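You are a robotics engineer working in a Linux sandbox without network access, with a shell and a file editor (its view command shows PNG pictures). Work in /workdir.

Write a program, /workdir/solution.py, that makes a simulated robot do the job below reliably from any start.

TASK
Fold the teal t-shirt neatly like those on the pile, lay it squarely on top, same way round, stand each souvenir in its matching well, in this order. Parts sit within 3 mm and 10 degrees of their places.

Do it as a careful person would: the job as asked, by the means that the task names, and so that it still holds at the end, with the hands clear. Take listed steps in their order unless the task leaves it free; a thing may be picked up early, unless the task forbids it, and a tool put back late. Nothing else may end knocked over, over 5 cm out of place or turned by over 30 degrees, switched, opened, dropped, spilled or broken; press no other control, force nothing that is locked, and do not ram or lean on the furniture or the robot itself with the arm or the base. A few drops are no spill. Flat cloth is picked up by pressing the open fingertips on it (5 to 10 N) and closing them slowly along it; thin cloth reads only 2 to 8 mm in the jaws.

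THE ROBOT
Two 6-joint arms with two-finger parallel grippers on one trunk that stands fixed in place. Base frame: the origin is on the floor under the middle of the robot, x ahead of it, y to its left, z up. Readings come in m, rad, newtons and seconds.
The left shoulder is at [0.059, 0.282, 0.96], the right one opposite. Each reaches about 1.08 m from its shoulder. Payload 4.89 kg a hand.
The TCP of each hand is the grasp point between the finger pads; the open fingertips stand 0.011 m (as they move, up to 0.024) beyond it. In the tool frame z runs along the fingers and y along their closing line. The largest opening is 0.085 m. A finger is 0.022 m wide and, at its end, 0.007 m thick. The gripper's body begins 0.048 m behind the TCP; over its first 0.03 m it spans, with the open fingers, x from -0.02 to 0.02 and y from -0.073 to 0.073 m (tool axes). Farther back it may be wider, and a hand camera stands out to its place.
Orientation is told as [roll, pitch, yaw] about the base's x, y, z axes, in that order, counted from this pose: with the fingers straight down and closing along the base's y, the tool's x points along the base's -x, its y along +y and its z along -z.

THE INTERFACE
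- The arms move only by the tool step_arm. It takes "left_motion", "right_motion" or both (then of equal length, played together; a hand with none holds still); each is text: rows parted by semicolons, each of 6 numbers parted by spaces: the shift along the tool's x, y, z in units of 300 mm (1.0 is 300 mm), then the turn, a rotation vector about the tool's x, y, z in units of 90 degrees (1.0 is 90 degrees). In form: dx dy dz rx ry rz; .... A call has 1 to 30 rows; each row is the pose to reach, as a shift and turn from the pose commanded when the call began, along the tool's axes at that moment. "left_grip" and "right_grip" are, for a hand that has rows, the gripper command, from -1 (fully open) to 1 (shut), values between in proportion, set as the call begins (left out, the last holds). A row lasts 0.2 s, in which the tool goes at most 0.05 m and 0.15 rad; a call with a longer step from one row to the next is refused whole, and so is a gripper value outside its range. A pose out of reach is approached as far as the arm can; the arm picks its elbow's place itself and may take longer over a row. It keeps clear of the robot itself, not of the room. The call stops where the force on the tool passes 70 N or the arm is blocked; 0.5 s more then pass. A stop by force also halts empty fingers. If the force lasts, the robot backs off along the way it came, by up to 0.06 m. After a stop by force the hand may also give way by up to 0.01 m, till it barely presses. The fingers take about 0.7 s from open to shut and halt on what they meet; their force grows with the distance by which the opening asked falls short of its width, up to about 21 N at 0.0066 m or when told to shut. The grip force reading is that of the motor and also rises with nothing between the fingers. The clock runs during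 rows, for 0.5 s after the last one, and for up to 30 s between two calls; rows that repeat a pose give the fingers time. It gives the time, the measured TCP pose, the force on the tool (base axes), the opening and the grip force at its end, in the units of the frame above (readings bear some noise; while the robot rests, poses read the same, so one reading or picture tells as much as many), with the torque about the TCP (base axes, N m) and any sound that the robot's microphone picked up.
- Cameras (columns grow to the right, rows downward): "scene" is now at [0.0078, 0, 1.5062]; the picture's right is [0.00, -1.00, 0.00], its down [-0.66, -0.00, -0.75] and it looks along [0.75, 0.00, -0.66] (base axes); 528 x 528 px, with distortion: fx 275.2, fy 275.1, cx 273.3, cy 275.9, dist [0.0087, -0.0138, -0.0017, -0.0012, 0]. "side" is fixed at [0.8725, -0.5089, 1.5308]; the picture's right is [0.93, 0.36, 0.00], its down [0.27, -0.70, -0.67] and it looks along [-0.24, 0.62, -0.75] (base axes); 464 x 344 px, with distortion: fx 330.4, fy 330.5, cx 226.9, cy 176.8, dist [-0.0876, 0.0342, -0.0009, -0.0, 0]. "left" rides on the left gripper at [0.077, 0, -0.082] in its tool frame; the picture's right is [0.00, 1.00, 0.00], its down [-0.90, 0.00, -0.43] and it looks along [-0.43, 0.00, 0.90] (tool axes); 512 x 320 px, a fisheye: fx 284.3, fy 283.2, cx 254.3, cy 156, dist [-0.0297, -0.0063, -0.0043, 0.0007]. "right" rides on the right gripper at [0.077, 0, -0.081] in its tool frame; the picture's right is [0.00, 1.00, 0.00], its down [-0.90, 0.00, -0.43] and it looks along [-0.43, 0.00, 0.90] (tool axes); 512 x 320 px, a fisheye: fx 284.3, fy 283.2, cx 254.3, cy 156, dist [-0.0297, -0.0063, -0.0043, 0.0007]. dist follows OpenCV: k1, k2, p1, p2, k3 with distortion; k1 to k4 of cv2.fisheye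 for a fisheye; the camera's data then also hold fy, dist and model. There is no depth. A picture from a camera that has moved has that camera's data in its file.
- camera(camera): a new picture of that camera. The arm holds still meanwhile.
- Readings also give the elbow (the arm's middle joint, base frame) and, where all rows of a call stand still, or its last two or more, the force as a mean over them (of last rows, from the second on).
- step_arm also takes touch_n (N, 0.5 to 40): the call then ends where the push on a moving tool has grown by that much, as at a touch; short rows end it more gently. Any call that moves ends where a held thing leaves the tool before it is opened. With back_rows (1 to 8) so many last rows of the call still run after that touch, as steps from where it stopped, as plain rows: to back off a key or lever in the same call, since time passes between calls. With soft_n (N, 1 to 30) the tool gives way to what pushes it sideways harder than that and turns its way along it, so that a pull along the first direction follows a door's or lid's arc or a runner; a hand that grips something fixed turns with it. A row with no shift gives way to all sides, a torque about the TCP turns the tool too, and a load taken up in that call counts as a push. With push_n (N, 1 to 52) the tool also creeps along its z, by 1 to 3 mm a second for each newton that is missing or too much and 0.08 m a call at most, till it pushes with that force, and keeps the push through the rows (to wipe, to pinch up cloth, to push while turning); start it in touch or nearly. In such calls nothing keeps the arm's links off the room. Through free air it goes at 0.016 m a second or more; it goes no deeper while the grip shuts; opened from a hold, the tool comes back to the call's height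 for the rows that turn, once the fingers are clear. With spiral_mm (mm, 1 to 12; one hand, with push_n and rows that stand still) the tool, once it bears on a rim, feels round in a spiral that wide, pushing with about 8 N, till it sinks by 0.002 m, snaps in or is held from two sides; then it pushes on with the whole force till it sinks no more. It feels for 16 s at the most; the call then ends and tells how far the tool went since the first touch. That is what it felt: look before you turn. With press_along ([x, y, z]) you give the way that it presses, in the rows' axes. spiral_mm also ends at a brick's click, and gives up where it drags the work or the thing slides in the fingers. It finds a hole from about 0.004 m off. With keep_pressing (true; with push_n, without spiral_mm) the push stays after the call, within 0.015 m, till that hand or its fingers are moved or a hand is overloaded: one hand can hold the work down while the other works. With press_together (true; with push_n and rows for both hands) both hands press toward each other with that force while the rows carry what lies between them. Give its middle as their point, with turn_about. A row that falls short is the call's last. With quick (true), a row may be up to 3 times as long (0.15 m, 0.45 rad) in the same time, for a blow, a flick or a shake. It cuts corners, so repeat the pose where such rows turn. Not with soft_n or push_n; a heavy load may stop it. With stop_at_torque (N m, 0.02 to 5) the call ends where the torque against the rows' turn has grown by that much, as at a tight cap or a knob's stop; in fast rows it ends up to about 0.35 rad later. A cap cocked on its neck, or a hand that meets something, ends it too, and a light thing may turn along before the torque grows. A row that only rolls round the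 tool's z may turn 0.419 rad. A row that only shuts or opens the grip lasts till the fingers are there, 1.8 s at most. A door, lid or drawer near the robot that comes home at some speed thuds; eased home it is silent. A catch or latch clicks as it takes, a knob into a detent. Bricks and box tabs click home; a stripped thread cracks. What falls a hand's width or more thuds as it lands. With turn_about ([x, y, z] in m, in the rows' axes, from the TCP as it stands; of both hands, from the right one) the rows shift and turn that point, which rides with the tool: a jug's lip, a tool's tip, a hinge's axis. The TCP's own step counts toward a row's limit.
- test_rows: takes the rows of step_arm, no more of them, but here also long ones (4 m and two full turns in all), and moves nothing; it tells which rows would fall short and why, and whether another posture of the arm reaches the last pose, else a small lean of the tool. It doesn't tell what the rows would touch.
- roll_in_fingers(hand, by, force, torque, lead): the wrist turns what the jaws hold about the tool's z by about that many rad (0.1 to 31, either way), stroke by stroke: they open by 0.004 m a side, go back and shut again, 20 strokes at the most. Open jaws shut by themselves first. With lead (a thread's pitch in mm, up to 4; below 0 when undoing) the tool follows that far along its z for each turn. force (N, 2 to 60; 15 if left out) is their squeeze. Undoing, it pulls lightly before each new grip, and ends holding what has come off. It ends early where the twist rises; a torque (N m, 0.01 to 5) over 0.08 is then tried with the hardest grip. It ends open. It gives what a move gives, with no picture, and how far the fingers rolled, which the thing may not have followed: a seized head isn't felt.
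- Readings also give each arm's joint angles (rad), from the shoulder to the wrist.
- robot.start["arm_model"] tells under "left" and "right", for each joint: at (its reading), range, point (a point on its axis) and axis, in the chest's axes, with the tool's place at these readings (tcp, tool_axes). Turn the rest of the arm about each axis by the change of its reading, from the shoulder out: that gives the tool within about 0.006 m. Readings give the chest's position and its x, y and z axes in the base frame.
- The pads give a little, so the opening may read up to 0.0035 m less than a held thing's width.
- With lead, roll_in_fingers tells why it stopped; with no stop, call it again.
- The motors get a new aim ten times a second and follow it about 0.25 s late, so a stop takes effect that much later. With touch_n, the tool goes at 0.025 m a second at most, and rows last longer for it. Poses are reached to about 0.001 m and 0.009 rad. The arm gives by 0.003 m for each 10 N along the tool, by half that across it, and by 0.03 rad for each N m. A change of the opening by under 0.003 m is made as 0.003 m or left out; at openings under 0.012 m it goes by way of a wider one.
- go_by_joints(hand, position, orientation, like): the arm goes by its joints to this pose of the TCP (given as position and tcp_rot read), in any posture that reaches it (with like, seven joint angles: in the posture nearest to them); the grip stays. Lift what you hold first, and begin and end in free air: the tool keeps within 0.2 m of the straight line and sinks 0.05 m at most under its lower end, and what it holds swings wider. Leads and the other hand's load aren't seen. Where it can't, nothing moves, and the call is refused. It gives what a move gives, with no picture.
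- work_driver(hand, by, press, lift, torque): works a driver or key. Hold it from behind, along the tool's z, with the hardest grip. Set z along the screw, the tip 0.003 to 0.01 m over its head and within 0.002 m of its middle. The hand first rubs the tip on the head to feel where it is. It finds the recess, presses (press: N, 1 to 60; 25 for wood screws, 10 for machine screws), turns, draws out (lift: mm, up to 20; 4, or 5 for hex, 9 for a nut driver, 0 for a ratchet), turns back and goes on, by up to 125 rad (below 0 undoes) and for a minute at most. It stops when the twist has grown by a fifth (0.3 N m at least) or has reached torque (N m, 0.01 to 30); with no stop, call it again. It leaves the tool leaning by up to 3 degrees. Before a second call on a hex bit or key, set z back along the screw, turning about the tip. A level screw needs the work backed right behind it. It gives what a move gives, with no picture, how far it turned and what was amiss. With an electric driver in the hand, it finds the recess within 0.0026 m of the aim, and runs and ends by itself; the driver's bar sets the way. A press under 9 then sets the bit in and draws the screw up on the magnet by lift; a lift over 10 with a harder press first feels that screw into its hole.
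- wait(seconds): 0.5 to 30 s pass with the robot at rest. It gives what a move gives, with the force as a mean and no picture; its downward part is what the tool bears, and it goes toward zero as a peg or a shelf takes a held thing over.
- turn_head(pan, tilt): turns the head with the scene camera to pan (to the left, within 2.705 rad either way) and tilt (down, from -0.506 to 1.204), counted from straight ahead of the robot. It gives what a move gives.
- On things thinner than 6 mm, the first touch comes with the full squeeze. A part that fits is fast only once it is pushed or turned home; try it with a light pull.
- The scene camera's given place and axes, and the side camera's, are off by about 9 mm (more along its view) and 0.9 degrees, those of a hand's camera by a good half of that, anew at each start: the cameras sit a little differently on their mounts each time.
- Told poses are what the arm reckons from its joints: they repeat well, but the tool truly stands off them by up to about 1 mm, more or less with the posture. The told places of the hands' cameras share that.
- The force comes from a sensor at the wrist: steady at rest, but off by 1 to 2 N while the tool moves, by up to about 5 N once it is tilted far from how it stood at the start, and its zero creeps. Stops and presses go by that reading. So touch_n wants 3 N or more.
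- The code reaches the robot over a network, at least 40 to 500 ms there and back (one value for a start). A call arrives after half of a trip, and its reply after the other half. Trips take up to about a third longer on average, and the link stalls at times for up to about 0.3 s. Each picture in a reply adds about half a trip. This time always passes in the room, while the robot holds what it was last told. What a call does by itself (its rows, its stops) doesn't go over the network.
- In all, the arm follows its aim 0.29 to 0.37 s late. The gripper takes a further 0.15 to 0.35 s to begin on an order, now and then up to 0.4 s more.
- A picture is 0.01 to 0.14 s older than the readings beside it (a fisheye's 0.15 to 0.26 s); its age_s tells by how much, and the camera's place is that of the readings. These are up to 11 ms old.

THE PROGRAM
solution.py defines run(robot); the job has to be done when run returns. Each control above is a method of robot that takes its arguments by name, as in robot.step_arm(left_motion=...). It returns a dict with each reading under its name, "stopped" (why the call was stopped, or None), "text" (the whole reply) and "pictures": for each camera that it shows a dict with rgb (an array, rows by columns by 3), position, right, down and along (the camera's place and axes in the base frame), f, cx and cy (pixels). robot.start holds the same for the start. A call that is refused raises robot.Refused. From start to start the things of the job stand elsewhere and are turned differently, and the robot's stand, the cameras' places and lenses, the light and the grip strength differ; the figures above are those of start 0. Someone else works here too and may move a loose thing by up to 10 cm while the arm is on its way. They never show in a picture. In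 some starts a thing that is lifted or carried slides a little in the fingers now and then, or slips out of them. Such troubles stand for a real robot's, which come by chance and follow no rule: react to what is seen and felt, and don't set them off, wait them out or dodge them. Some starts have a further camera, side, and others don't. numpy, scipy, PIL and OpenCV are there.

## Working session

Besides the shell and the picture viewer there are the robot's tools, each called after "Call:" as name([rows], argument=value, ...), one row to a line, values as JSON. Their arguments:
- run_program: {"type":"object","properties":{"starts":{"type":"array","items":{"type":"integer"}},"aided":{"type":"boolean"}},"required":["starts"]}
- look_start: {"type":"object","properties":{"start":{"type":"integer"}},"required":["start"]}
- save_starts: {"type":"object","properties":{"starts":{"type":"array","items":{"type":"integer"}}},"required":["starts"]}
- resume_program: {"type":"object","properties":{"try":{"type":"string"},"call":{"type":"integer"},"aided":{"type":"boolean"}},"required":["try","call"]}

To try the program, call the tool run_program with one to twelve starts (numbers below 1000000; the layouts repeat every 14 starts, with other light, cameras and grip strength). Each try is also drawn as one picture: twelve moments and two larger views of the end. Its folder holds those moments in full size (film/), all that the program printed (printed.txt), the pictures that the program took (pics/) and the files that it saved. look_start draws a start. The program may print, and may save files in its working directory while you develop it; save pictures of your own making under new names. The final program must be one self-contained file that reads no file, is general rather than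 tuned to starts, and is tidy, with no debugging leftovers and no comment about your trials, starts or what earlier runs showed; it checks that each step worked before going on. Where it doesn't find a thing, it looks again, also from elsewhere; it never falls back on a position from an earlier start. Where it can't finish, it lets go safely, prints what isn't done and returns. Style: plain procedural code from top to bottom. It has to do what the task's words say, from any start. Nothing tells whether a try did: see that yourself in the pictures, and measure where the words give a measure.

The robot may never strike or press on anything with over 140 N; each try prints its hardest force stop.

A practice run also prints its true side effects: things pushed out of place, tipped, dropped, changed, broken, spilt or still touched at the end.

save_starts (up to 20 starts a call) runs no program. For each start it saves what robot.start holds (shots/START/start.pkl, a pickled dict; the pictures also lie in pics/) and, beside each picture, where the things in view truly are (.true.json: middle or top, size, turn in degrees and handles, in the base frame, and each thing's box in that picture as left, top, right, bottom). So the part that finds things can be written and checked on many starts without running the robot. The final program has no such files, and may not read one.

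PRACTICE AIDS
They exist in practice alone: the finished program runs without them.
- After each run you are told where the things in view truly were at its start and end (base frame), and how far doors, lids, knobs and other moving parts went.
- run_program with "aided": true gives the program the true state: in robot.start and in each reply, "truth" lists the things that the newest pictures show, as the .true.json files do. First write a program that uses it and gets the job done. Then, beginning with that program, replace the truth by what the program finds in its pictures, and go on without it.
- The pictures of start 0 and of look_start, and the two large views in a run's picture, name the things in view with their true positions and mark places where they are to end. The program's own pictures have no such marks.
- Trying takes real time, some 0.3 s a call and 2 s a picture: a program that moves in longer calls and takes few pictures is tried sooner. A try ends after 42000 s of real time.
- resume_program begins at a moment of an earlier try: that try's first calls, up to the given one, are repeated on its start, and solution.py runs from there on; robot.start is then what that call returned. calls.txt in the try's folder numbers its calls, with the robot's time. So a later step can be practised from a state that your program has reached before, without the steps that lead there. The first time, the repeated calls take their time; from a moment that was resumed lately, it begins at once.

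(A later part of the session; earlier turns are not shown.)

```bash
cd /workdir && ls && ls src dev && wc -l src/*.py
```

```text
dev
old
pics
runs
shots
solution.py
src
start0
v
dev:
build.sh
checks.py
clear0.py
cloth0.py
convert.py
drift.py
exp1.py
exp2.py
exp3.py
fake.py
fake2.py
final.sh
first.py
fold0.py
judge.py
judge_end.py
lib.py
links.py
load.py
looks.py
main_air.py
main_cloth.py
main_drop.py
main_full.py
main_hem.py
main_pile.py
main_rigid.py
main_rigid2.py
main_souv.py
main_souv2.py
main_var.py
main_x81.py
mk.sh
multi.py
neck.py
neck2.py
onpile.py
pinhole.py
ready.py
replay.py
seats.py
show.py
sideview.py
t1.py
t10.py
t11.py
t12.py
t13.py
t14.py
t15.py
t16.py
t17.py
t18.py
t19.py
t2.py
t20.py
t21.py
t22.py
t23.py
t24.py
t25.py
t26.py
t27.py
t28.py
t29.py
t3.py
t30.py
t31.py
t32.py
t33.py
t34.py
t35.py
t36.py
t37.py
t38.py
t39.py
t4.py
t40.py
t41.py
t42.py
t43.py
t5.py
t50.py
t51.py
t52.py
t53.py
t54.py
t55.py
t56.py
t57.py
t58.py
t59.py
t6.py
t60.py
t61.py
t62.py
t63.py
t64.py
t65.py
t66.py
t67.py
t68.py
t7.py
t8.py
t9.py
top.py
touch.py
vases.pkl
vases.py
zoom.py

src:
a_base.py
b_vision.py
c_things.py
d_carry.py
e_pile.py
f_cloth.py
g_fold.py
h_job.py
z_dev.py
  244 src/a_base.py
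  172 src/b_vision.py
  244 src/c_things.py
  471 src/d_carry.py
  115 src/e_pile.py
  306 src/f_cloth.py
  241 src/g_fold.py
  109 src/h_job.py
   52 src/z_dev.py
 1954 total
```

```bash
cd /workdir && cat src/f_cloth.py
```

```text
# ---------------------------------------------------------------- seeing and holding cloth

MIDDLE = -0.02
WORK_AREA, HEAP_AREA = (0.46, 1.16, -0.34, 0.4), (0.5, 1.16, -0.4, 0.4)


def cloth_points(pictures, box=WORK_AREA, z=TABLE + 0.003):
    """The places that the shirt covers, each judged by the picture that sees it best."""
    votes = 0
    for picture in pictures:
        bare = (np.abs(picture['red']) < 0.15) & (np.abs(picture['blue']) < 0.25) & (picture['light'] > -1.0)
        view, places = top_view(picture, teal(picture) - 1.0 * bare, box, 0.002, z)
        votes = votes + view / np.linalg.norm(places - picture['position'], axis=-1) ** 6
    patches = blobs(morph(morph(votes > 0, cv2.MORPH_CLOSE, 3), cv2.MORPH_OPEN, 3), 100)
    return places[binary_fill_holes(patches[0])] * [1, 1, 0] if patches else np.zeros((0, 3))


def find_shirt(x=0.78, y=MIDDLE, box=WORK_AREA, z=TABLE + 0.003):
    """Look with both hands from above a place, or else from beside it. Returns the shirt's places and the pictures."""
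    for middle in (y, y + 0.15, y - 0.15):
        travel({hand: within_reach(hand, (vec(x, middle + side * 0.15, 1.07), down(-side * np.pi / 2, -0.08)))
                for hand, side in SIDE.items()}, settle=2)
        pictures = [photo(hand) for hand in HANDS]
        points = cloth_points(pictures, box, z)
        if len(points):
            return points, pictures
    raise Setback('cannot find the shirt')


def corner(points, way):
    """The cloth's farthest tip along a direction, and the direction from there into the cloth."""
    apart = np.linalg.norm(points - points[np.argmax(points @ way)], axis=1)
    tip = points[(apart < 0.015) & (points @ way > (points @ way).max() - 0.002)].mean(axis=0)
    return tip, unit(points[apart < 0.045].mean(axis=0) - tip)


def holds(hand):
    """Whether there is cloth between the shut fingers."""
    return 0.0008 < opening(hand) < 0.02


def tips(hand):
    """Where the hand's fingertips are when shut."""
    p, axes = aim(hand)
    return p + axes[:, 2] * tip_depth(0)


def pinch_pose(hand, spot, across, gap, least=0.0):
    """The pose with the open fingertips on a spot, closing across a direction as nearly as the arm's reach allows."""
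    out = outward(hand, spot)
    for share, tilt in product((1, 0.7, 0.4, 0), np.arange(least, 0.9, 0.04)):
        yaw = out + wrap(bearing(across) - out, np.pi) * share
        tip = level(spot, TABLE + 0.011 * np.sin(tilt)) + heading(yaw) * min(0.03 * tilt, 0.007)
        p, axes = tips_at(tip, down(yaw, tilt), gap)
        if reachable(hand, p, axes) and reachable(hand, p + UP * 0.04, axes):
            return p, axes
    raise Setback('the shirt is out of reach')


def hover(poses, gap):
    """Take the hands to just above their poses, with the fingers open by `gap`."""
    above = {hand: (p + UP * 0.04, axes) for hand, (p, axes) in poses.items()}
    if not travel(above, 0.85, {hand: gap for hand in poses}, settle=2):
        raise Setback('the arms were held up')


def pinch(poses):
    """From just above, press the open fingertips on the cloth, close them and lift. Returns the hands that missed."""
    free = {hand: force(hand)[2] for hand in poses}
    move({hand: [(p + UP * z, axes) for z in (0.012, 0.004, -0.0007)] for hand, (p, axes) in poses.items()},
         0.15, settle=1)
    for _ in range(4):
        push = {hand: force(hand)[2] - free[hand] for hand in poses}
        log('press', np.array(list(push.values())), np.array([1000 * (aim(h)[0][2] - poses[h][0][2]) for h in push]))  #D
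        if all(5 < value < 11 for value in push.values()):
            break
        move({hand: (aim(hand)[0] + UP * (push[hand] - 7.5) * 0.00035, aim(hand)[1]) for hand in poses}, settle=1)
    for rows in (3, 2, 2):
        grip({hand: 0.0 for hand in poses}, rows)
        log('closed', {h: (opening(h), float(force(h)[2]), state['reading'][h + '_gripper_force']) for h in poses})  #D
        if all(opening(hand) < 0.007 for hand in poses):
            break
    move({hand: (aim(hand)[0] + UP * 0.015, aim(hand)[1]) for hand in poses}, 0.1)
    log('lifted', {h: opening(h) for h in poses})  #D
    return [hand for hand in poses if not holds(hand)]


def pinch_at(poses, gap):
    """Pinch the cloth at these poses; a hand that misses tries again."""
    for _ in range(3):
        hover(poses, gap)
        poses = {hand: poses[hand] for hand in pinch(poses)}
        if not poses:
            return
    raise Setback('cannot pinch the shirt')


def pinch_corners(corners, bite, gap):
    """Pinch tips of the cloth (hand -> tip and inward direction), each after a look from close by."""
    def pose(hand, depth):
        tip, inward = corners[hand]
        return pinch_pose(hand, tip + inward * depth, inward, gap)

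    corners, misses = dict(corners), 0
    for _ in range(4):
        hover({hand: pose(hand, bite) for hand in corners}, gap)
        moved = False
        for hand, (tip, inward) in corners.items():
            points = cloth_points([photo(hand)], square_round(tip, 0.07))
            if not len(points):
                raise Setback('the shirt is no longer where it was')
            corners[hand] = corner(points, -inward)[0], inward
            moved |= dist(corners[hand][0], tip) > 0.04
            log('corner', hand, tip, corners[hand][0], inward); true_corner(corners[hand][0])  #D
        if not moved:
            missed = pinch({hand: pose(hand, bite + 0.005 * misses) for hand in corners})
            if not missed:
                return
            corners, misses = {hand: corners[hand] for hand in missed}, misses + 1
    raise Setback('cannot pinch the shirt')


def tipped(hand, tip, axes):
    """The pose with the shut fingertips at a place, tilted away from the arm's base as far as the reach needs."""
    for _ in range(20):
        if posture(hand, *tips_at(tip, axes))[0] > 0.803:
            axes = spin(heading(outward(hand, tip) - np.pi / 2) * 0.03) @ axes
    return tips_at(tip, axes)


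def held_at(hand, tip, yaw, tilt):
    """The pose with the shut fingertips at a place, tilted at least so far and as far as the reach needs."""
    while tilt < 1.3 and posture(hand, *tips_at(tip, down(yaw, tilt)))[0] > 0.803:
        tilt += 0.03
    return tips_at(tip, down(yaw, tilt))


def both(x, height, width, inward, tilt, y=MIDDLE):
    """Poses of both hands abreast, turned toward each other."""
    return {hand: held_at(hand, vec(x, y + SIDE[hand] * width / 2, TABLE + height), -SIDE[hand] * inward, tilt)
            for hand in HANDS}


def haul(steps, speed=0.22, settle=0):
    """Move hands that hold cloth through steps (hand -> pose), and check that they still hold it."""
    done = move({hand: [step[hand] for step in steps] for hand in steps[0]}, speed, 0.7, settle=settle)
    if not all(holds(hand) for hand in steps[0]):
        raise Setback('the shirt slipped out')
    if not done:
        raise Setback('the arms were held up')


def release(hands, gap=0.04):
    """Open the fingers and lift them off the cloth."""
    grip({hand: gap for hand in hands}, 2)
    move({hand: (aim(hand)[0] + UP * 0.03 - aim(hand)[1][:, 2] * 0.03, aim(hand)[1]) for hand in hands}, 0.15)


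def draw_taut(x, height, widths, inward, tilt):
    """Hold the shirt up and draw the hands apart through these widths till it pulls. Returns a width just short of that."""
    pulls = []
    for width in widths:
        haul([both(x, height, width, inward, tilt)], settle=2)
        pulls.append((force('right')[1] - force('left')[1]) / 2)
        log('taut', width, pulls[-1] - pulls[0], opening('left'), opening('right'))  #D
        if pulls[-1] > pulls[0] + 0.9:
            return width - 0.006
    return widths[-1]


def lay_away(length, end, width, inward):
    """Lay the shirt, hanging so long, on the table while the hands move away to x = end."""
    start = end - length - 0.03
    haul([both(start, length + 0.04, width, inward, 0.6)], settle=3)
    haul([both(start + length * share, length * (1 - share) + 0.03, width, inward, 0.6 - 0.3 * share)
          for share in (0, 0.5, 0.8, 1)] + [both(end, 0.014, width, inward, 0.3)], 0.2)


# ---------------------------------------------------------------- opening the shirt out

def pick_up(side):
    """Pinch with the right hand the shirt's outermost tip on this side, or else another one that it reaches."""
    points, _ = find_shirt(y=-0.1, box=HEAP_AREA)
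    for way in side * np.radians([90, 135, 180, -135, -90]):
        tip, inward = corner(points, heading(way))
        if dist(tip, arm_base('right')) < 1.0 and tip[0] > state['near'] + 0.02:
            make_way('right')
            pinch_corners({'right': (tip, inward)}, 0.02, 0.045)
            return
    raise Setback('the shirt is out of reach')


def string_out(hand, side):
    """Hang the shirt up by the tip that a hand holds and lay it like a rope toward one side. Returns its two ends."""
    if holds(OTHER[hand]):
        release([OTHER[hand]])
    make_way(hand)
    (start, end), inward = (-0.29, 0.25) if side == 'left' else (0.22, -0.29), -SIDE[hand]
    lift = held_at(hand, level(tips(hand), max(tips(hand)[2], TABLE + 0.25)), inward * 0.6, 0.5)
    haul([{hand: lift}, {hand: held_at(hand, vec(0.78, start, TABLE + 0.62), inward * 0.6, 0.9)}], 0.24, settle=4)
    way = (0.78, 0, 0.57, 0.9), (0.81, 0.48, 0.3, 0.7), (0.83, 0.945, 0.04, 0.4), (0.83, 1, 0.014, 0.4)
    haul([{hand: held_at(hand, vec(x, start + (end - start) * share, TABLE + height), inward * 0.7, tilt)}
          for x, share, height, tilt in way], 0.24)
    release([hand])
    travel({hand: (vec(0.78, MIDDLE - inward * 0.15, 1.07), down(inward * 1.2))})
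    points, _ = find_shirt()
    state['loose_end'] = OTHER[side]
    return {side: corner(points, LEFT * SIDE[side]), OTHER[side]: corner(points, heading(-SIDE[side] * 1.15))}


def rope_ends():
    """String the shirt out by a tip that is still held, best by the last rope's loose end, or else by its leftmost one."""
    for hand in (state['loose_end'], OTHER[state['loose_end']]):
        if holds(hand):
            return string_out(hand, hand)
    pick_up(SIDE['left'])
    return string_out('right', 'left')


def near_corners(points):
    """The cloth's left and right corners on the robot's side."""
    return {hand: corner(points, unit(LEFT * SIDE[hand] - AHEAD)) for hand in HANDS}


def shows_hem(points):
    """Whether the cloth ends toward the robot in a straight edge between two square corners, as wide as the hem."""
    left, right = (tip for tip, _ in near_corners(points).values())
    across, half = unit(left - right), dist(left, right) / 2
    aside, inward = np.abs((points - (left + right) / 2) @ across), (points - left) @ np.cross(across, UP)
    band = inward < 0.13
    inside = band & (inward > -0.02) & (aside < half + 0.035)
    filled, stray = (inside & (aside < half)).sum() * 0.002 ** 2 / (0.26 * half), (band & ~inside).sum() * 0.002 ** 2
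    log('hem?', 2 * half, filled, stray * 1e4)  #D
    return 0.14 < half < 0.185 and filled > 0.9 and stray < 0.0009


def shows_print(pictures, corners):
    """Whether the shirt, spread out with its hem at these corners, lies face up."""
    left, right = (tip for tip, _ in corners.values())
    across = unit(left - right)
    aside, inward = np.mgrid[-0.08:0.08:0.002, 0.19:0.33:0.002][..., None]
    places = level((left + right) / 2, TABLE + 0.004) + aside * across + inward * np.cross(across, UP)
    for picture in pictures:
        pixels = project(picture, places)
        red = sample(picture['rgb'][..., 0], pixels)
        if np.mean((red > 2.2 * np.median(red) + 20) & (sample(picture['blue'], pixels) > 0.2)) > 0.006:
            return True
    return False


def spread_out(corners):
    """Lay the shirt out by two tips, again and again, till it lies face up with its hem toward the robot.

    Returns the corners of the hem.
    """
    for turn in range(8):
        apart = dist(corners['left'][0], corners['right'][0])
        log('tips', apart)  #D
        pinch_corners(corners, 0.009, 0.034)
        width = draw_taut(0.78, 0.39, np.arange(min(apart, 0.53) - 0.03, 0.55, 0.02), 1.0, 0.5)
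        hook('hung')  #D
        if width < 0.39:
            corners = rope_ends()
            continue
        DEV['tag'] = 'spread'  #D
        length = np.interp(width, (0.42, 0.47), (0.38, 0.35))
        lay_away(length, state['near'] + length + 0.06, width, 0.6)
        release(HANDS)
        points, pictures = find_shirt()
        corners = near_corners(points)
        if not shows_hem(points):
            # The next tips are a near corner and the tip across from it or, in turn, the two outermost ones.
            nearer = max(HANDS, key=lambda hand: (corners[hand][0] - LEFT * MIDDLE) @ (LEFT * SIDE[hand] - AHEAD))
            corners.update({hand: corner(points, LEFT * SIDE[hand])
                            for hand in HANDS if hand != nearer or turn % 2})
        elif shows_print(pictures, corners):
            return corners
        else:
            # Strung out by its other sleeve, it comes to lie the other way up.
            pick_up(SIDE['right'])
            corners = string_out('right', 'left')
    raise Setback('the shirt stays tangled')


def take_hem(corners):
    """Hold the shirt up by the corners of its hem. Returns how far apart the hands are."""
    apart = dist(corners['left'][0], corners['right'][0])
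    DEV['tag'] = 'hem'; log('hem apart', apart)  #D
    pinch_corners(corners, V['bite'], 0.03)
    haul([both(0.76, 0.25, apart - 0.035, 0.7, 0.4)])
    return draw_taut(0.7, 0.53, apart + np.arange(-0.035, 0.02, 0.012), 0.7, 0.7)


def put_down():
    """Lower whatever the hands hold onto the middle of the table, clear of the pile, and let go."""
    hands = [hand for hand in HANDS if holds(hand)]
    width = min(dist(tips('left'), tips('right')), 0.26) * (len(hands) == 2)
    steps = [both(0.8, height, width, 0.6, 0.6, MIDDLE + 0.09 * ('home' in state)) for height in (0.42, 0.05)]
    if len(hands) == 1:
        make_way(*hands)
    if hands:
        lift = {hand: held_at(hand, level(tips(hand), TABLE + 0.42), -SIDE[hand] * 0.6, 0.6) for hand in hands}
        move({hand: [step[hand] for step in [lift] + steps] for hand in hands})
        state['top'] = PILE_TOP
    release(HANDS)
```

```bash
cd /workdir && cat src/g_fold.py
```

```text
# ---------------------------------------------------------------- folding

# From the neck to the hem, and to the cross fold, which leaves the hem's half a little shorter so that it stays hidden.
SHIRT_LENGTH, FOLD_LINE = 0.48, 0.247
# Beyond this x a forearm comes too near the table while it turns a side in.
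FARTHEST_PINCH = 1.03


def swing(start, end, rise):
    """Points that carry a flap from one place to another: up in a quarter circle, across and gently down."""
    way, rise = unit(level(end - start, 0)), min(rise, dist(start, end) / 2)
    climb = [start + (way * (1 - np.cos(angle)) + UP * np.sin(angle)) * rise for angle in np.radians([30, 60, 90])]
    return climb + [level(end - way * rise, start[2] + rise), end]


def lay_face_down(width):
    """Draw the shirt by its hem over the table's edge, so that it lies on its face, the collar toward the robot."""
    def step(x, height, tilt):
        return {hand: (p, axes @ spin(UP * SIDE[hand] * V['twist']))
                for hand, (p, axes) in both(x, height, width, 0.5, tilt).items()}

    near = state['near']
    end = min(near + SHIRT_LENGTH - 0.033, 1.057)
    haul([step(near - 0.08, height, 0.6) for height in (0.53, 0.36)], settle=2)
    hook('over the edge')  #D
    way = (near + 0.11, 0.3, 0.6), (end - 0.16, 0.14, 0.45), (end - 0.045, 0.03, 0.3), (end, V['low'], 0.3)
    haul([step(*place) for place in way], 0.2)
    hook('laid')  #D
    release(HANDS, 0.03)


def find_neck(points, along, last=None):
    """The middle between the neck's two peaks, near its `last` place. `along` leads from there to the hem."""
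    left = np.cross(UP, along)
    up, aside = points @ along, points @ left
    places = np.arange(aside.min(), aside.max(), 0.002)
    edge = np.array([up[np.abs(aside - place) < 0.002].min(initial=2.0) for place in places])
    middles = places[edge < up.min() + 0.03] if last is None else last @ left + np.arange(-0.014, 0.015, 0.002)
    offsets, fits = np.arange(-0.072, 0.073, 0.002), []
    for middle, half, slope in product(middles, (0.046, 0.051, 0.056), np.arange(-0.2, 0.21, 0.04)):
        neckline = np.interp(np.abs(offsets) - half, (-0.05, -0.02, 0, 0.013, 0.03), (0.008, 0.006, 0, 0.013, 0.022))
        rest = np.interp(middle + offsets, places, edge, 2.0, 2.0) - neckline - slope * offsets
        fits.append((np.minimum(np.abs(rest - np.median(rest)), 0.008).mean(), middle, np.median(rest)))
    _, middle, end = min(fits)
    return along * end + left * middle


def shirt_axis(points):
    """The direction from the neck to the hem of the shirt that lies spread out."""
    far = np.percentile(points[:, 0], 99)
    rows = [points[np.abs(points[:, 0] - far + back) < 0.004] for back in np.arange(0.05, 0.23, 0.02)]
    middles = [vec(row[:, 0].mean(), (row[:, 1].min() + row[:, 1].max()) / 2, 0) for row in rows if len(row)]
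    return unit(vec(1, np.polyfit(*np.array(middles + [find_neck(points, AHEAD)] * 3).T[:2], 1)[0], 0))


def turn_in(spots, ends, outwards, gap):
    """Pinch one side of the shirt at spots (hand -> place) and swing it inward to the given ends."""
    side = np.sign(outwards[1])
    poses = {hand: pinch_pose(hand, spot, heading(-side * 0.55), gap, 0.4) if SIDE[hand] == side
             else pinch_pose(hand, spot, heading(side * 0.7), gap, 0.56) for hand, spot in spots.items()}
    if len(spots) == 1:
        make_way(*spots)
    # The hand from the other side comes in low, under its partner's forearm.
    hover({hand: (p + (UP * 0.035 - outwards * 0.18) * (SIDE[hand] != side), axes)
           for hand, (p, axes) in poses.items()}, gap)
    move({hand: (p + UP * 0.04, axes) for hand, (p, axes) in poses.items()}, settle=2)
    missed = pinch(poses)
    if not missed:
        steps = [{} for _ in range(5)]
        for hand, spot in spots.items():
            way = swing(level(spot, TABLE + 0.004), level(ends[hand], TABLE + 0.016), 0.06)
            for step, tip, share in zip(steps, way, (0.4, 0.8, 1, 1, 1)):
                lean = spin(np.cross(UP, outwards) * 0.25 * share * (SIDE[hand] == side))
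                step[hand] = tipped(hand, tip, lean @ poses[hand][1])
        haul(steps, 0.15)
    release(spots, 0.03)
    for hand in spots:
        if SIDE[hand] != side:
            move({hand: (vec(0.74, MIDDLE - side * 0.15, 0.9), aim(hand)[1])}, 0.35)
    return not missed


def fold_side(points, neck, along, hand, bite, gap):
    """Turn one side of the shirt in: that side's hand takes the hem's corner, the other one the sleeve."""
    outwards = np.cross(UP, along) * SIDE[hand]
    up, out = (points - neck) @ along, (points - neck) @ outwards
    tip, inward = corner(points[up < 0.27], outwards)
    spots = {OTHER[hand]: tip + inward * (bite + 0.006)}
    if out[up > 0.33].max() > 0.125:
        hem = up[out > out[up > up.max() - 0.08].max() - 0.04].max()
        height = min(hem - 0.035, (FARTHEST_PINCH - neck[0]) / along[0])
        spots[hand] = neck + along * height + outwards * (out[np.abs(up - height) < 0.01].max() - bite)
    # The second side makes up for what the first one is too wide or too narrow at the shoulder.
    first = -out[up < 0.16].min()
    shoulder, ends = 0.114 - np.clip(first - 0.1025, -0.008, 0.008) * (first < 0.135), {}
    for holder, spot in spots.items():
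        far = (spot - neck) @ outwards
        line, pull = (0.103 - bite, 0) if holder == hand else (shoulder + 0.15 * max(far - 0.2, 0) - bite / 2, 0.015)
        ends[holder] = spot - outwards * 2 * (far - line) - along * pull
    log('side', hand, {h: np.round([(s - neck) @ along, (s - neck) @ outwards, (ends[h] - neck) @ outwards], 3).tolist() for h, s in spots.items()})  #D
    return turn_in(spots, ends, outwards, gap)


def lies_spread(points):
    """Whether the shirt lies at its full size, with neither shoulder tucked under."""
    along = shirt_axis(points)
    up, aside = (points - find_neck(points, along)).dot(np.c_[along, np.cross(UP, along)]).T
    shoulders = aside[up < 0.1]
    log('spread?', up.max(), len(points) * 4e-6, shoulders.min(), shoulders.max())  #D
    return up.max() > 0.42 and len(points) * 0.002 ** 2 > 0.135 and min(-shoulders.min(), shoulders.max()) > 0.16


def fold_sides(points):
    """Turn the sides in till the shirt is a strip. Returns the places that it covers, its neck and its axis."""
    along, neck, bite, gap = shirt_axis(points), None, 0.003, 0.03
    for turns in range(5):
        neck = find_neck(points, along, neck)
        up, aside = (points - neck) @ along, (points - neck) @ np.cross(UP, along)  #D
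        log('frame', neck, along, 'length', up.max(), 'widths', [[int(1000 * f(aside[np.abs(up - u) < 0.005], initial=0)) for f in (np.min, np.max)] for u in (0.06, 0.14, 0.22, 0.3, 0.37)])  #D
        aside = (points - neck) @ np.cross(UP, along)
        if np.abs(aside).max() < 0.135 or turns == 4:
            break
        if not fold_side(points, neck, along, max(HANDS, key=lambda hand: (aside * SIDE[hand]).max()), bite, gap):
            bite, gap = bite + 0.004, gap + 0.006
        points, _ = find_shirt(z=TABLE + 0.008)
    return points, neck, along


def fold_half(points, neck, along):
    """Bring the strip's hem over to the collar."""
    left = np.cross(UP, along)
    up, aside = (points - neck) @ along, (points - neck) @ left
    height = min(np.percentile(up, 99.5) - 0.028, (1.015 - neck[0]) / along[0])
    row = aside[np.abs(up - height) < 0.01]
    spots = {hand: neck + along * height + left * SIDE[hand] * ((row * SIDE[hand]).max() - 0.02) for hand in HANDS}
    yaws = {hand: -SIDE[hand] * np.interp(spot[0], (0.97, 1.015), (1.25, 0.9)) for hand, spot in spots.items()}
    poses = {hand: pinch_pose(hand, spot, heading(yaws[hand]), 0.042, 0.4) for hand, spot in spots.items()}
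    log('half', neck, along, 'length', up.max(), height, row.min(), row.max(), [pose[1][:, 2].round(2).tolist() for pose in poses.values()])  #D
    pinch_at(poses, 0.042)
    shift = -along * 2 * (height - FOLD_LINE) - left * (row.max() + row.min()) / 2
    ways = {hand: swing(level(spot, TABLE + 0.008), level(spot + shift, TABLE + 0.03), 0.14)
            for hand, spot in spots.items()}
    haul([{hand: tipped(hand, ways[hand][k], poses[hand][1]) for hand in HANDS} for k in range(5)], 0.16)
    release(HANDS, 0.03)


def packet_fold(points):
    """The middle of the packet's fold, which is its far edge, the yaw square to it, and the packet's width there."""
    ys = np.median(points[:, 1]) + np.linspace(-0.07, 0.07, 15)
    edge = np.array([(y, points[np.abs(points[:, 1] - y) < 0.003, 0].max()) for y in ys])
    ahead = heading(-np.arctan(np.polyfit(*edge.T, 1)[0]))
    far, left = np.mean(edge @ ahead[1::-1]), np.cross(UP, ahead)
    right_end, left_end = np.percentile((points @ left)[points @ ahead > far - 0.04], (0.5, 99.5))
    return ahead * far + left * (left_end + right_end) / 2, bearing(ahead), left_end - right_end


def is_neat(points):
    """Whether the packet is square and of the size of those on the pile."""
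    _, yaw, at_fold = packet_fold(points)
    length, width, _ = np.ptp(points @ spin(UP * yaw), axis=0)
    filled = len(points) * 0.002 ** 2 / (length * width)
    log('neat?', at_fold, length, width, filled)  #D
    return at_fold > 0.16 and 0.18 < width < 0.245 and 0.19 < length < 0.26 and filled > 0.81


def holding_fold(middle, yaw, tilt, half, gap=0.0):
    """Poses of both hands at the ends of the packet's fold."""
    turn = spin(UP * yaw) @ spin(-LEFT * tilt)
    return {hand: tips_at(middle + heading(yaw + np.pi / 2) * side * half, turn @ down(-side * np.pi / 2, 0.3), gap)
            for hand, side in SIDE.items()}


def over_pile(pile, half, *way):
    """Steps of both hands with the fold, given as distance ahead of the pile's middle, height over it and tilt."""
    return [holding_fold(placed(vec(ahead, 0.001, height), pile, PILE_TOP), pile[2], tilt, half)
            for ahead, height, tilt in way]


# The fold's way while the hanging packet is laid down, its collar end first.
LAYING = ((0.0, 0.26, 0.7), (0.135, 0.26, 1.1), (0.135, 0.21, 1.1), (0.03, 0.125, 0.95), (-0.062, 0.035, 0.85),
          (-0.092, 0.015, 0.85))


def ready_for_packet(pile):
    """Whether the pile at (x, y, yaw) lies on the table, clear of the packet and within reach of both hands."""
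    corners = placed(block(0.225, 0.206, 0), pile, 0)
    return (corners[:, 0].min() > state['near'] - 0.03 and corners[:, 1].max() < state['border']
            and all(reachable(hand, *step[hand], 0.809) for step in over_pile(pile, 0.085, *LAYING) for hand in HANDS))


def fetch_pile():
    """Push the pile to where both hands reach it."""
    state.setdefault('home', look_at_pile())
    for _ in range(5):
        here = state['pile']
        if ready_for_packet(here):
            return
        goals = [vec(x, state['border'] - gap - 0.1125 * np.sin(yaw) - 0.103 * np.cos(yaw), yaw)
                 for x, gap, yaw in product(np.arange(0.7, 0.87, 0.02), (0.022, 0.04), np.arange(0.0, 0.6, 0.1))]
        slacks = vec(0.012, -0.01, 0), vec(-0.025, 0.008, 0.13)
        goals = [goal for goal in goals if all(ready_for_packet(goal + slack) for slack in slacks)]
        if not goals:
            break
        shove_pile(sorted(goals, key=lambda goal: abs(wrap(bearing(goal - here) - (goal[2] + here[2] + np.pi) / 2))
                          + 0.08 * abs(goal[2] - here[2]) / dist(goal, here))[:12])
    raise Setback('cannot bring the pile within reach')


def lay_on_pile(points):
    """Take the packet by the ends of its fold and lay it on the pile, collar side up."""
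    fold, yaw, width = packet_fold(points)
    log('packet', fold, yaw, width, 'neck', spin(-UP * yaw) @ (find_neck(points, heading(yaw)) - fold))  #D
    half, back = min(width / 2 - 0.02, 0.1), -heading(yaw)
    poses = holding_fold(level(fold + back * 0.006, TABLE + 0.004), yaw, 0, half, 0.055)
    pinch_at(poses, 0.055)
    haul([holding_fold(level(fold + back * way, TABLE + height), yaw, 0, half)
          for way, height in ((0.02, 0.08), (0.08, 0.2), (0.1, 0.28))], 0.15)
    pile = state['pile'] - heading(state['pile'][2]) * np.clip(np.ptp(points @ back) - 0.206, -0.01, 0.04) / 2
    steps = over_pile(pile, half, *LAYING)
    haul(steps[:2], 0.15, settle=5)
    state['top'] = PILE_TOP + 0.025
    haul(steps[2:], 0.12)
    grip({hand: 0.03 for hand in HANDS}, 2)
    steps = over_pile(pile, half, (-0.132, 0.025, 0.85)) + over_pile(pile, half + 0.05, (-0.152, 0.1, 0.6))
    move({hand: [step[hand] for step in steps] for hand in HANDS}, 0.12)


def lies_squarely(picture, pile):
    """Whether nothing hangs out over the pile at (x, y, yaw), and the print shows in its place on top."""
    box, z, axes = square_round(pile, 0.22), PILE_TOP + 0.015, spin(UP * pile[2])[:2, :2]
    beyond = np.abs((cloth_points([picture], box, z)[:, :2] - pile[:2]) @ axes).max(axis=0) - np.array(FOLDED) / 2
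    red, places = top_view(picture, picture['rgb'][..., 0], box, 0.002, z)
    places = (places[..., :2] - pile[:2]) @ axes
    red *= (np.abs(places) < (0.1, 0.07)).all(axis=-1)
    for emblem in blobs(morph(red > 0.55 * np.percentile(red, 99.5), cv2.MORPH_OPEN, 5), 250)[:1]:
        along, across = (places[emblem].min(axis=0) + places[emblem].max(axis=0)) / 2
        log('square?', beyond, along, across, emblem.sum())  #D
        return beyond.max() < 0.015 and emblem.sum() < 1500 and -0.07 < along < -0.01 and abs(across) < 0.02
    return False
```

```bash
cd /workdir && cat src/h_job.py src/z_dev.py dev/main_hem.py dev/build.sh dev/final.sh
```

```text
# ---------------------------------------------------------------- the job

def get_ready():
    """Measure the hand cameras, the table and all that is on it."""
    move({hand: (vec(0.66, 0.3 * SIDE[hand], 1.08), down(0, 0.5)) for hand in HANDS}, 0.35, 1.3,
         {hand: WIDE for hand in HANDS}, settle=2)
    first = {hand: photo(hand) for hand in HANDS}
    state['mount'] = {hand: mount_error(first[hand], opening(hand))[0] for hand in HANDS}
    state['left'] = table_reach(remounted(first['left'], state['mount']['left']), (0.8, 1.0, 0.1, 0.85), LEFT)
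    points, pictures = find_shirt(y=-0.1)
    state['near'] = -table_reach(pictures[0], (0.45, 0.8, -0.2, 0.2), -AHEAD)
    state['heap'] = np.unique(np.round(points[:, :2] / 0.016), axis=0) * 0.016
    log('table', state['near'], state['left'])  #D
    survey([*SOUVENIRS, 'stand'])
    state['stand_home'] = state['stand']


def clear_table():
    """Make room for the shirt: the souvenirs and the stand go to the left."""
    goal = vec(0.93, max(0.355, state['stand'][1]), state['stand'][2])
    clear_lane(goal, 0.29)
    slide_stand(goal, 0.02)
    state['heap'] = []


def fold_and_pile(last_try):
    """Open the shirt out, fold it and lay it on the pile. On the last try it goes there even if it is not neat."""
    tag('rope')  #D
    width = take_hem(spread_out(rope_ends()))
    tag('laydown')  #D
    lay_face_down(width)
    tag('sides')  #D
    points, _ = find_shirt()
    if not lies_spread(points) and not last_try:
        raise Setback('the shirt does not lie flat')
    strip = fold_sides(points)
    tag('half')  #D
    fold_half(*strip)
    points, _ = find_shirt(x=0.72, z=TABLE + 0.012)
    neat = is_neat(points)
    if neat or last_try:
        state['border'] = points[:, 1].min() - 0.01
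        tag('fetch')  #D
        fetch_pile()
        tag('lay')  #D
        lay_on_pile(points)
        tag('result')  #D
        views('result')  #D
        if not lies_squarely(view_of_pile(state['pile']), state['pile']):
            raise Setback('the shirt does not lie squarely on the pile')
    if not neat:
        raise Setback('the shirt is not folded neatly')


def trouble_with(step, *arguments):
    """Do a step. Returns why it failed, or None."""
    try:
        step(*arguments)
    except (Setback, state['robot'].Refused) as trouble:
        log('TROUBLE', traceback.format_exc()); print(DEV['tag'], trouble); views('trouble')  #D
        return str(trouble)
    except (ValueError, IndexError):
        log('TROUBLE', traceback.format_exc()); print(DEV['tag'], 'value error'); views('trouble')  #D
        return 'what the cameras show cannot be measured'
    return None


def do_shirt():
    """Fold the shirt onto the pile, starting over after a setback as long as it is not on the pile."""
    clear_table()
    for last_try in (False, False, True):
        trouble = trouble_with(fold_and_pile, last_try)
        if not trouble:
            return
        put_down()
        if state['top'] > PILE_TOP:
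            break
        if 'home' in state:
            return_pile()
    raise Setback(trouble)


def run(robot):
    """Do the job, and print what could not be done."""
    state.update(robot=robot, reading=robot.start, mount={}, table_colour={}, seated=[], hemmed_in=set(), heap=[],
                 top=PILE_TOP, loose_end='right')
    state['aim'] = {hand: measured(hand) for hand in HANDS}
    tag('ready')  #D
    trouble = trouble_with(get_ready)
    if trouble:
        print('Not done: the shirt and the souvenirs;', trouble)
        return
    tag('clear')  #D
    troubles = {'the shirt': trouble_with(do_shirt)}
    if 'home' in state:
        tag('return')  #D
        troubles['the pile'] = trouble_with(return_pile)
    tag('stand')  #D
    troubles['the stand'] = trouble_with(slide_stand, state['stand_home'], 0.006)
    for name in 2 * list(SOUVENIRS):
        if name not in state['seated']:
            tag('seat-' + name)  #D
            troubles['the ' + name] = trouble_with(seat, name)
    travel({hand: rest_pose(hand) for hand in HANDS}, 0.9, {hand: WIDE for hand in HANDS})
    for what, trouble in troubles.items():
        if trouble:
            print('Not done:', what + ';', trouble)


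# ---------------------------------------------------------------- dev hooks
import pickle, time, traceback
DEV = dict(n=0, tag='', truth={}, t0=time.time())
def log(*a):
    with open('log.txt', 'a') as f: print('[%.1f|%d]' % (state['reading']['t'], time.time() - DEV['t0']), *[np.round(x, 4).tolist() if isinstance(x, (np.ndarray, float, np.floating)) else x for x in a], file=f)
V = dict(bite=0.005, twist=0.0, low=0.013)
def hook(what): pass
def tag(t):
    DEV['tag'] = t; log('==', t)
def check_reply(r, paths, done):
    keys = ('_mean force', '_position', '_tcp_rot', '_force', '_torque', '_width', '_joint', '_elbow', 'chest', 'head pan', 'joints allow')
    nt = [l for l in r['text'].split('\n') if not (any(k in l[:26] for k in keys) or l.startswith('t: '))]
    for h, p in paths.items():
        e, a = np.linalg.norm(measured(h)[0] - p[-1][0]), angle_between(measured(h)[1], p[-1][1])
        if done and (e > 0.005 or a > 0.04): log('   off', h, e, a, force(h))
    if nt or r['stopped'] or not done: log('   !!', done, (r['stopped'] or '')[:90], [x[:170] for x in nt if x != r['stopped']])
_call = call
def call(control, **arguments):
    r = _call(control, **arguments)
    if control == 'camera':
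        DEV['last'] = r.get('truth') or []
        DEV['truth'].update({(t['name'].split()[-1] if 'folded' not in t['name'] else 'pile'): t for t in DEV['last'][::-1]})
    return r
def keep(camera, picture):
    DEV['n'] += 1
    pickle.dump(dict(picture, truth=DEV['last'], mount=dict(state['mount']), state={k: v for k, v in state['reading'].items() if k not in ('pictures', 'truth', 'text', 'arm_model')}), open('s%03d_%s_%s.pkl' % (DEV['n'], DEV['tag'], camera), 'wb'))
def compare(name):
    t = DEV['truth'].get(name); w = state[name]['where'] if name in SOUVENIRS else state[name]
    extra = ['misfit %.2f' % (state[name]['misfit'] * 1000), '' if state[name]['rest'] is UPRIGHT else 'LYING'] if name in SOUVENIRS else []
    if t and name == 'pile': t = max([x for x in DEV['last'] if 'folded' in x['name']] or [t], key=lambda x: x['centre'][2])
    if t: log('  see', name, w, 'err', np.round((w[:2] - t['centre'][:2]) * 1000, 1), round(float(np.degrees(wrap(w[2] - np.radians(t.get('yaw', 0)), np.pi / 2))), 1), 'tilt', t.get('tilt'), *extra)
    else: log('  see', name, w, *extra)
def inspect(hand, name):
    photo(hand); t, s = DEV['truth'].get(name), DEV['truth'].get('stand')
    if t and s:
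        w = placed(vec(*SOUVENIRS[name]['well'], 0), vec(*s['centre'][:2], np.radians(s['yaw'])), 0)
        log('  true', name, np.array(t['centre']) - w, t.get('yaw'), s['yaw'], 'tilt', t.get('tilt'), 'in tool', measured(hand)[1].T @ (t['centre'] - measured(hand)[0]))
def views(t, hands=False):
    old = DEV['tag']; DEV['tag'] = old + '-' + t
    photo('scene'); s = DEV['truth'].get('t-shirt') or {}
    if hands: photo('left'); photo('right')
    if DEV.get('side', True):
        try: photo('side')
        except Exception: DEV['side'] = False
    log('  view', t, {k: v for k, v in s.items() if k in ('own_corners', 'neck', 'size', 'centre', 'top_z', 'lies_open', 'yaw')})
    DEV['tag'] = old
def true_corner(p):
    s = DEV['truth'].get('t-shirt')
    if s and 'own_corners' in s:
        C = np.array(s['own_corners']); i = int(np.argmin(np.hypot(*(C[:, :2] - p[:2]).T))); log('  nearest corner', i, C[i] - p)

import random
class Done(Exception): pass
def hook(what):
    if what == 'hung' and DEV.pop('slip', None):
        h = random.choice(HANDS); log('FORCED SLIP', h); print('slip', h); DEV['t_slip'] = state['reading']['t']
        grip({h: 0.04}, 2); move({h: backed(aim(h), 0.05)}); grip({h: 0.0}, 2)
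        raise Setback('the shirt slipped out')
    if what in ('over the edge', 'laid'):
        old = DEV['tag']; DEV['tag'] = old + '-' + what[:4]
        for c in ('left', 'right', 'scene'): photo(c)
        log(what, force('left'), force('right'), opening('left'), opening('right'), tips('left'), tips('right'), DEV['truth'].get('t-shirt', {}).get('own_corners'))
        DEV['tag'] = old
_find_shirt = find_shirt
def find_shirt(*a, **k):
    r = _find_shirt(*a, **k)
    if state['reading']['t'] > DEV.get('t_slip', 1e9) + 135: raise Done('time')
    return r
def sleeves(points): return {hand: corner(points, LEFT * SIDE[hand]) for hand in HANDS}
def run(robot):
    state.update(robot=robot, reading=robot.start, mount={}, table_colour={}, seated=[], hemmed_in=set(), heap=[], top=PILE_TOP, loose_end='right')
    state['aim'] = {hand: measured(hand) for hand in HANDS}
    try:
        tag('ready'); get_ready(); tag('clear'); clear_table()
        twists, bites = random.sample([0.0, 1.7], 2), random.sample([0.005, 0.001], 2)
        corners, k = None, 0
        for attempt in range(6):
            try:
                tag('rope')
                DEV['slip'] = k == 2 and 't_slip' not in DEV
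                hem = spread_out(corners or rope_ends()); corners = None
                if k == 2: print('recovered after %.0f s' % (state['reading']['t'] - DEV['t_slip'])); break
                V.update(twist=twists[k], bite=bites[k], low=0.018 if twists[k] else 0.013); log('VARIANT', V); k += 1
                width = take_hem(hem); tag('laydown'); lay_face_down(width); tag('sides')
                points, _ = find_shirt(); lies_spread(points); corners = sleeves(points)
            except Setback as e:
                log('TROUBLE', traceback.format_exc()); print(DEV['tag'], k, e); corners = None
    except Exception as e:
        log(traceback.format_exc()); print('END', DEV['tag'], repr(e))
    print('t', state['reading']['t'])
#!/bin/bash
# dev/build.sh MAIN : dev build
cd /workdir; cat src/[a-y]_*.py src/z_dev.py "$@" > solution.py; python3 -c "import ast;ast.parse(open('/workdir/solution.py').read())"
#!/bin/bash
# final build: no dev lines, no hooks
cd /workdir; cat src/[a-y]_*.py | grep -v '#D$' | python3 -c "
import sys,re
s=sys.stdin.read(); s=re.sub(r'\n+(# -{20,})',r'\n\n\n\1',s); s=re.sub(r'\n{4,}','\n\n\n',s); sys.stdout.write(s.rstrip()+'\n')" > ${1:-solution.py}
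python3 -c "import ast;ast.parse(open('${1:-solution.py}').read())"
```

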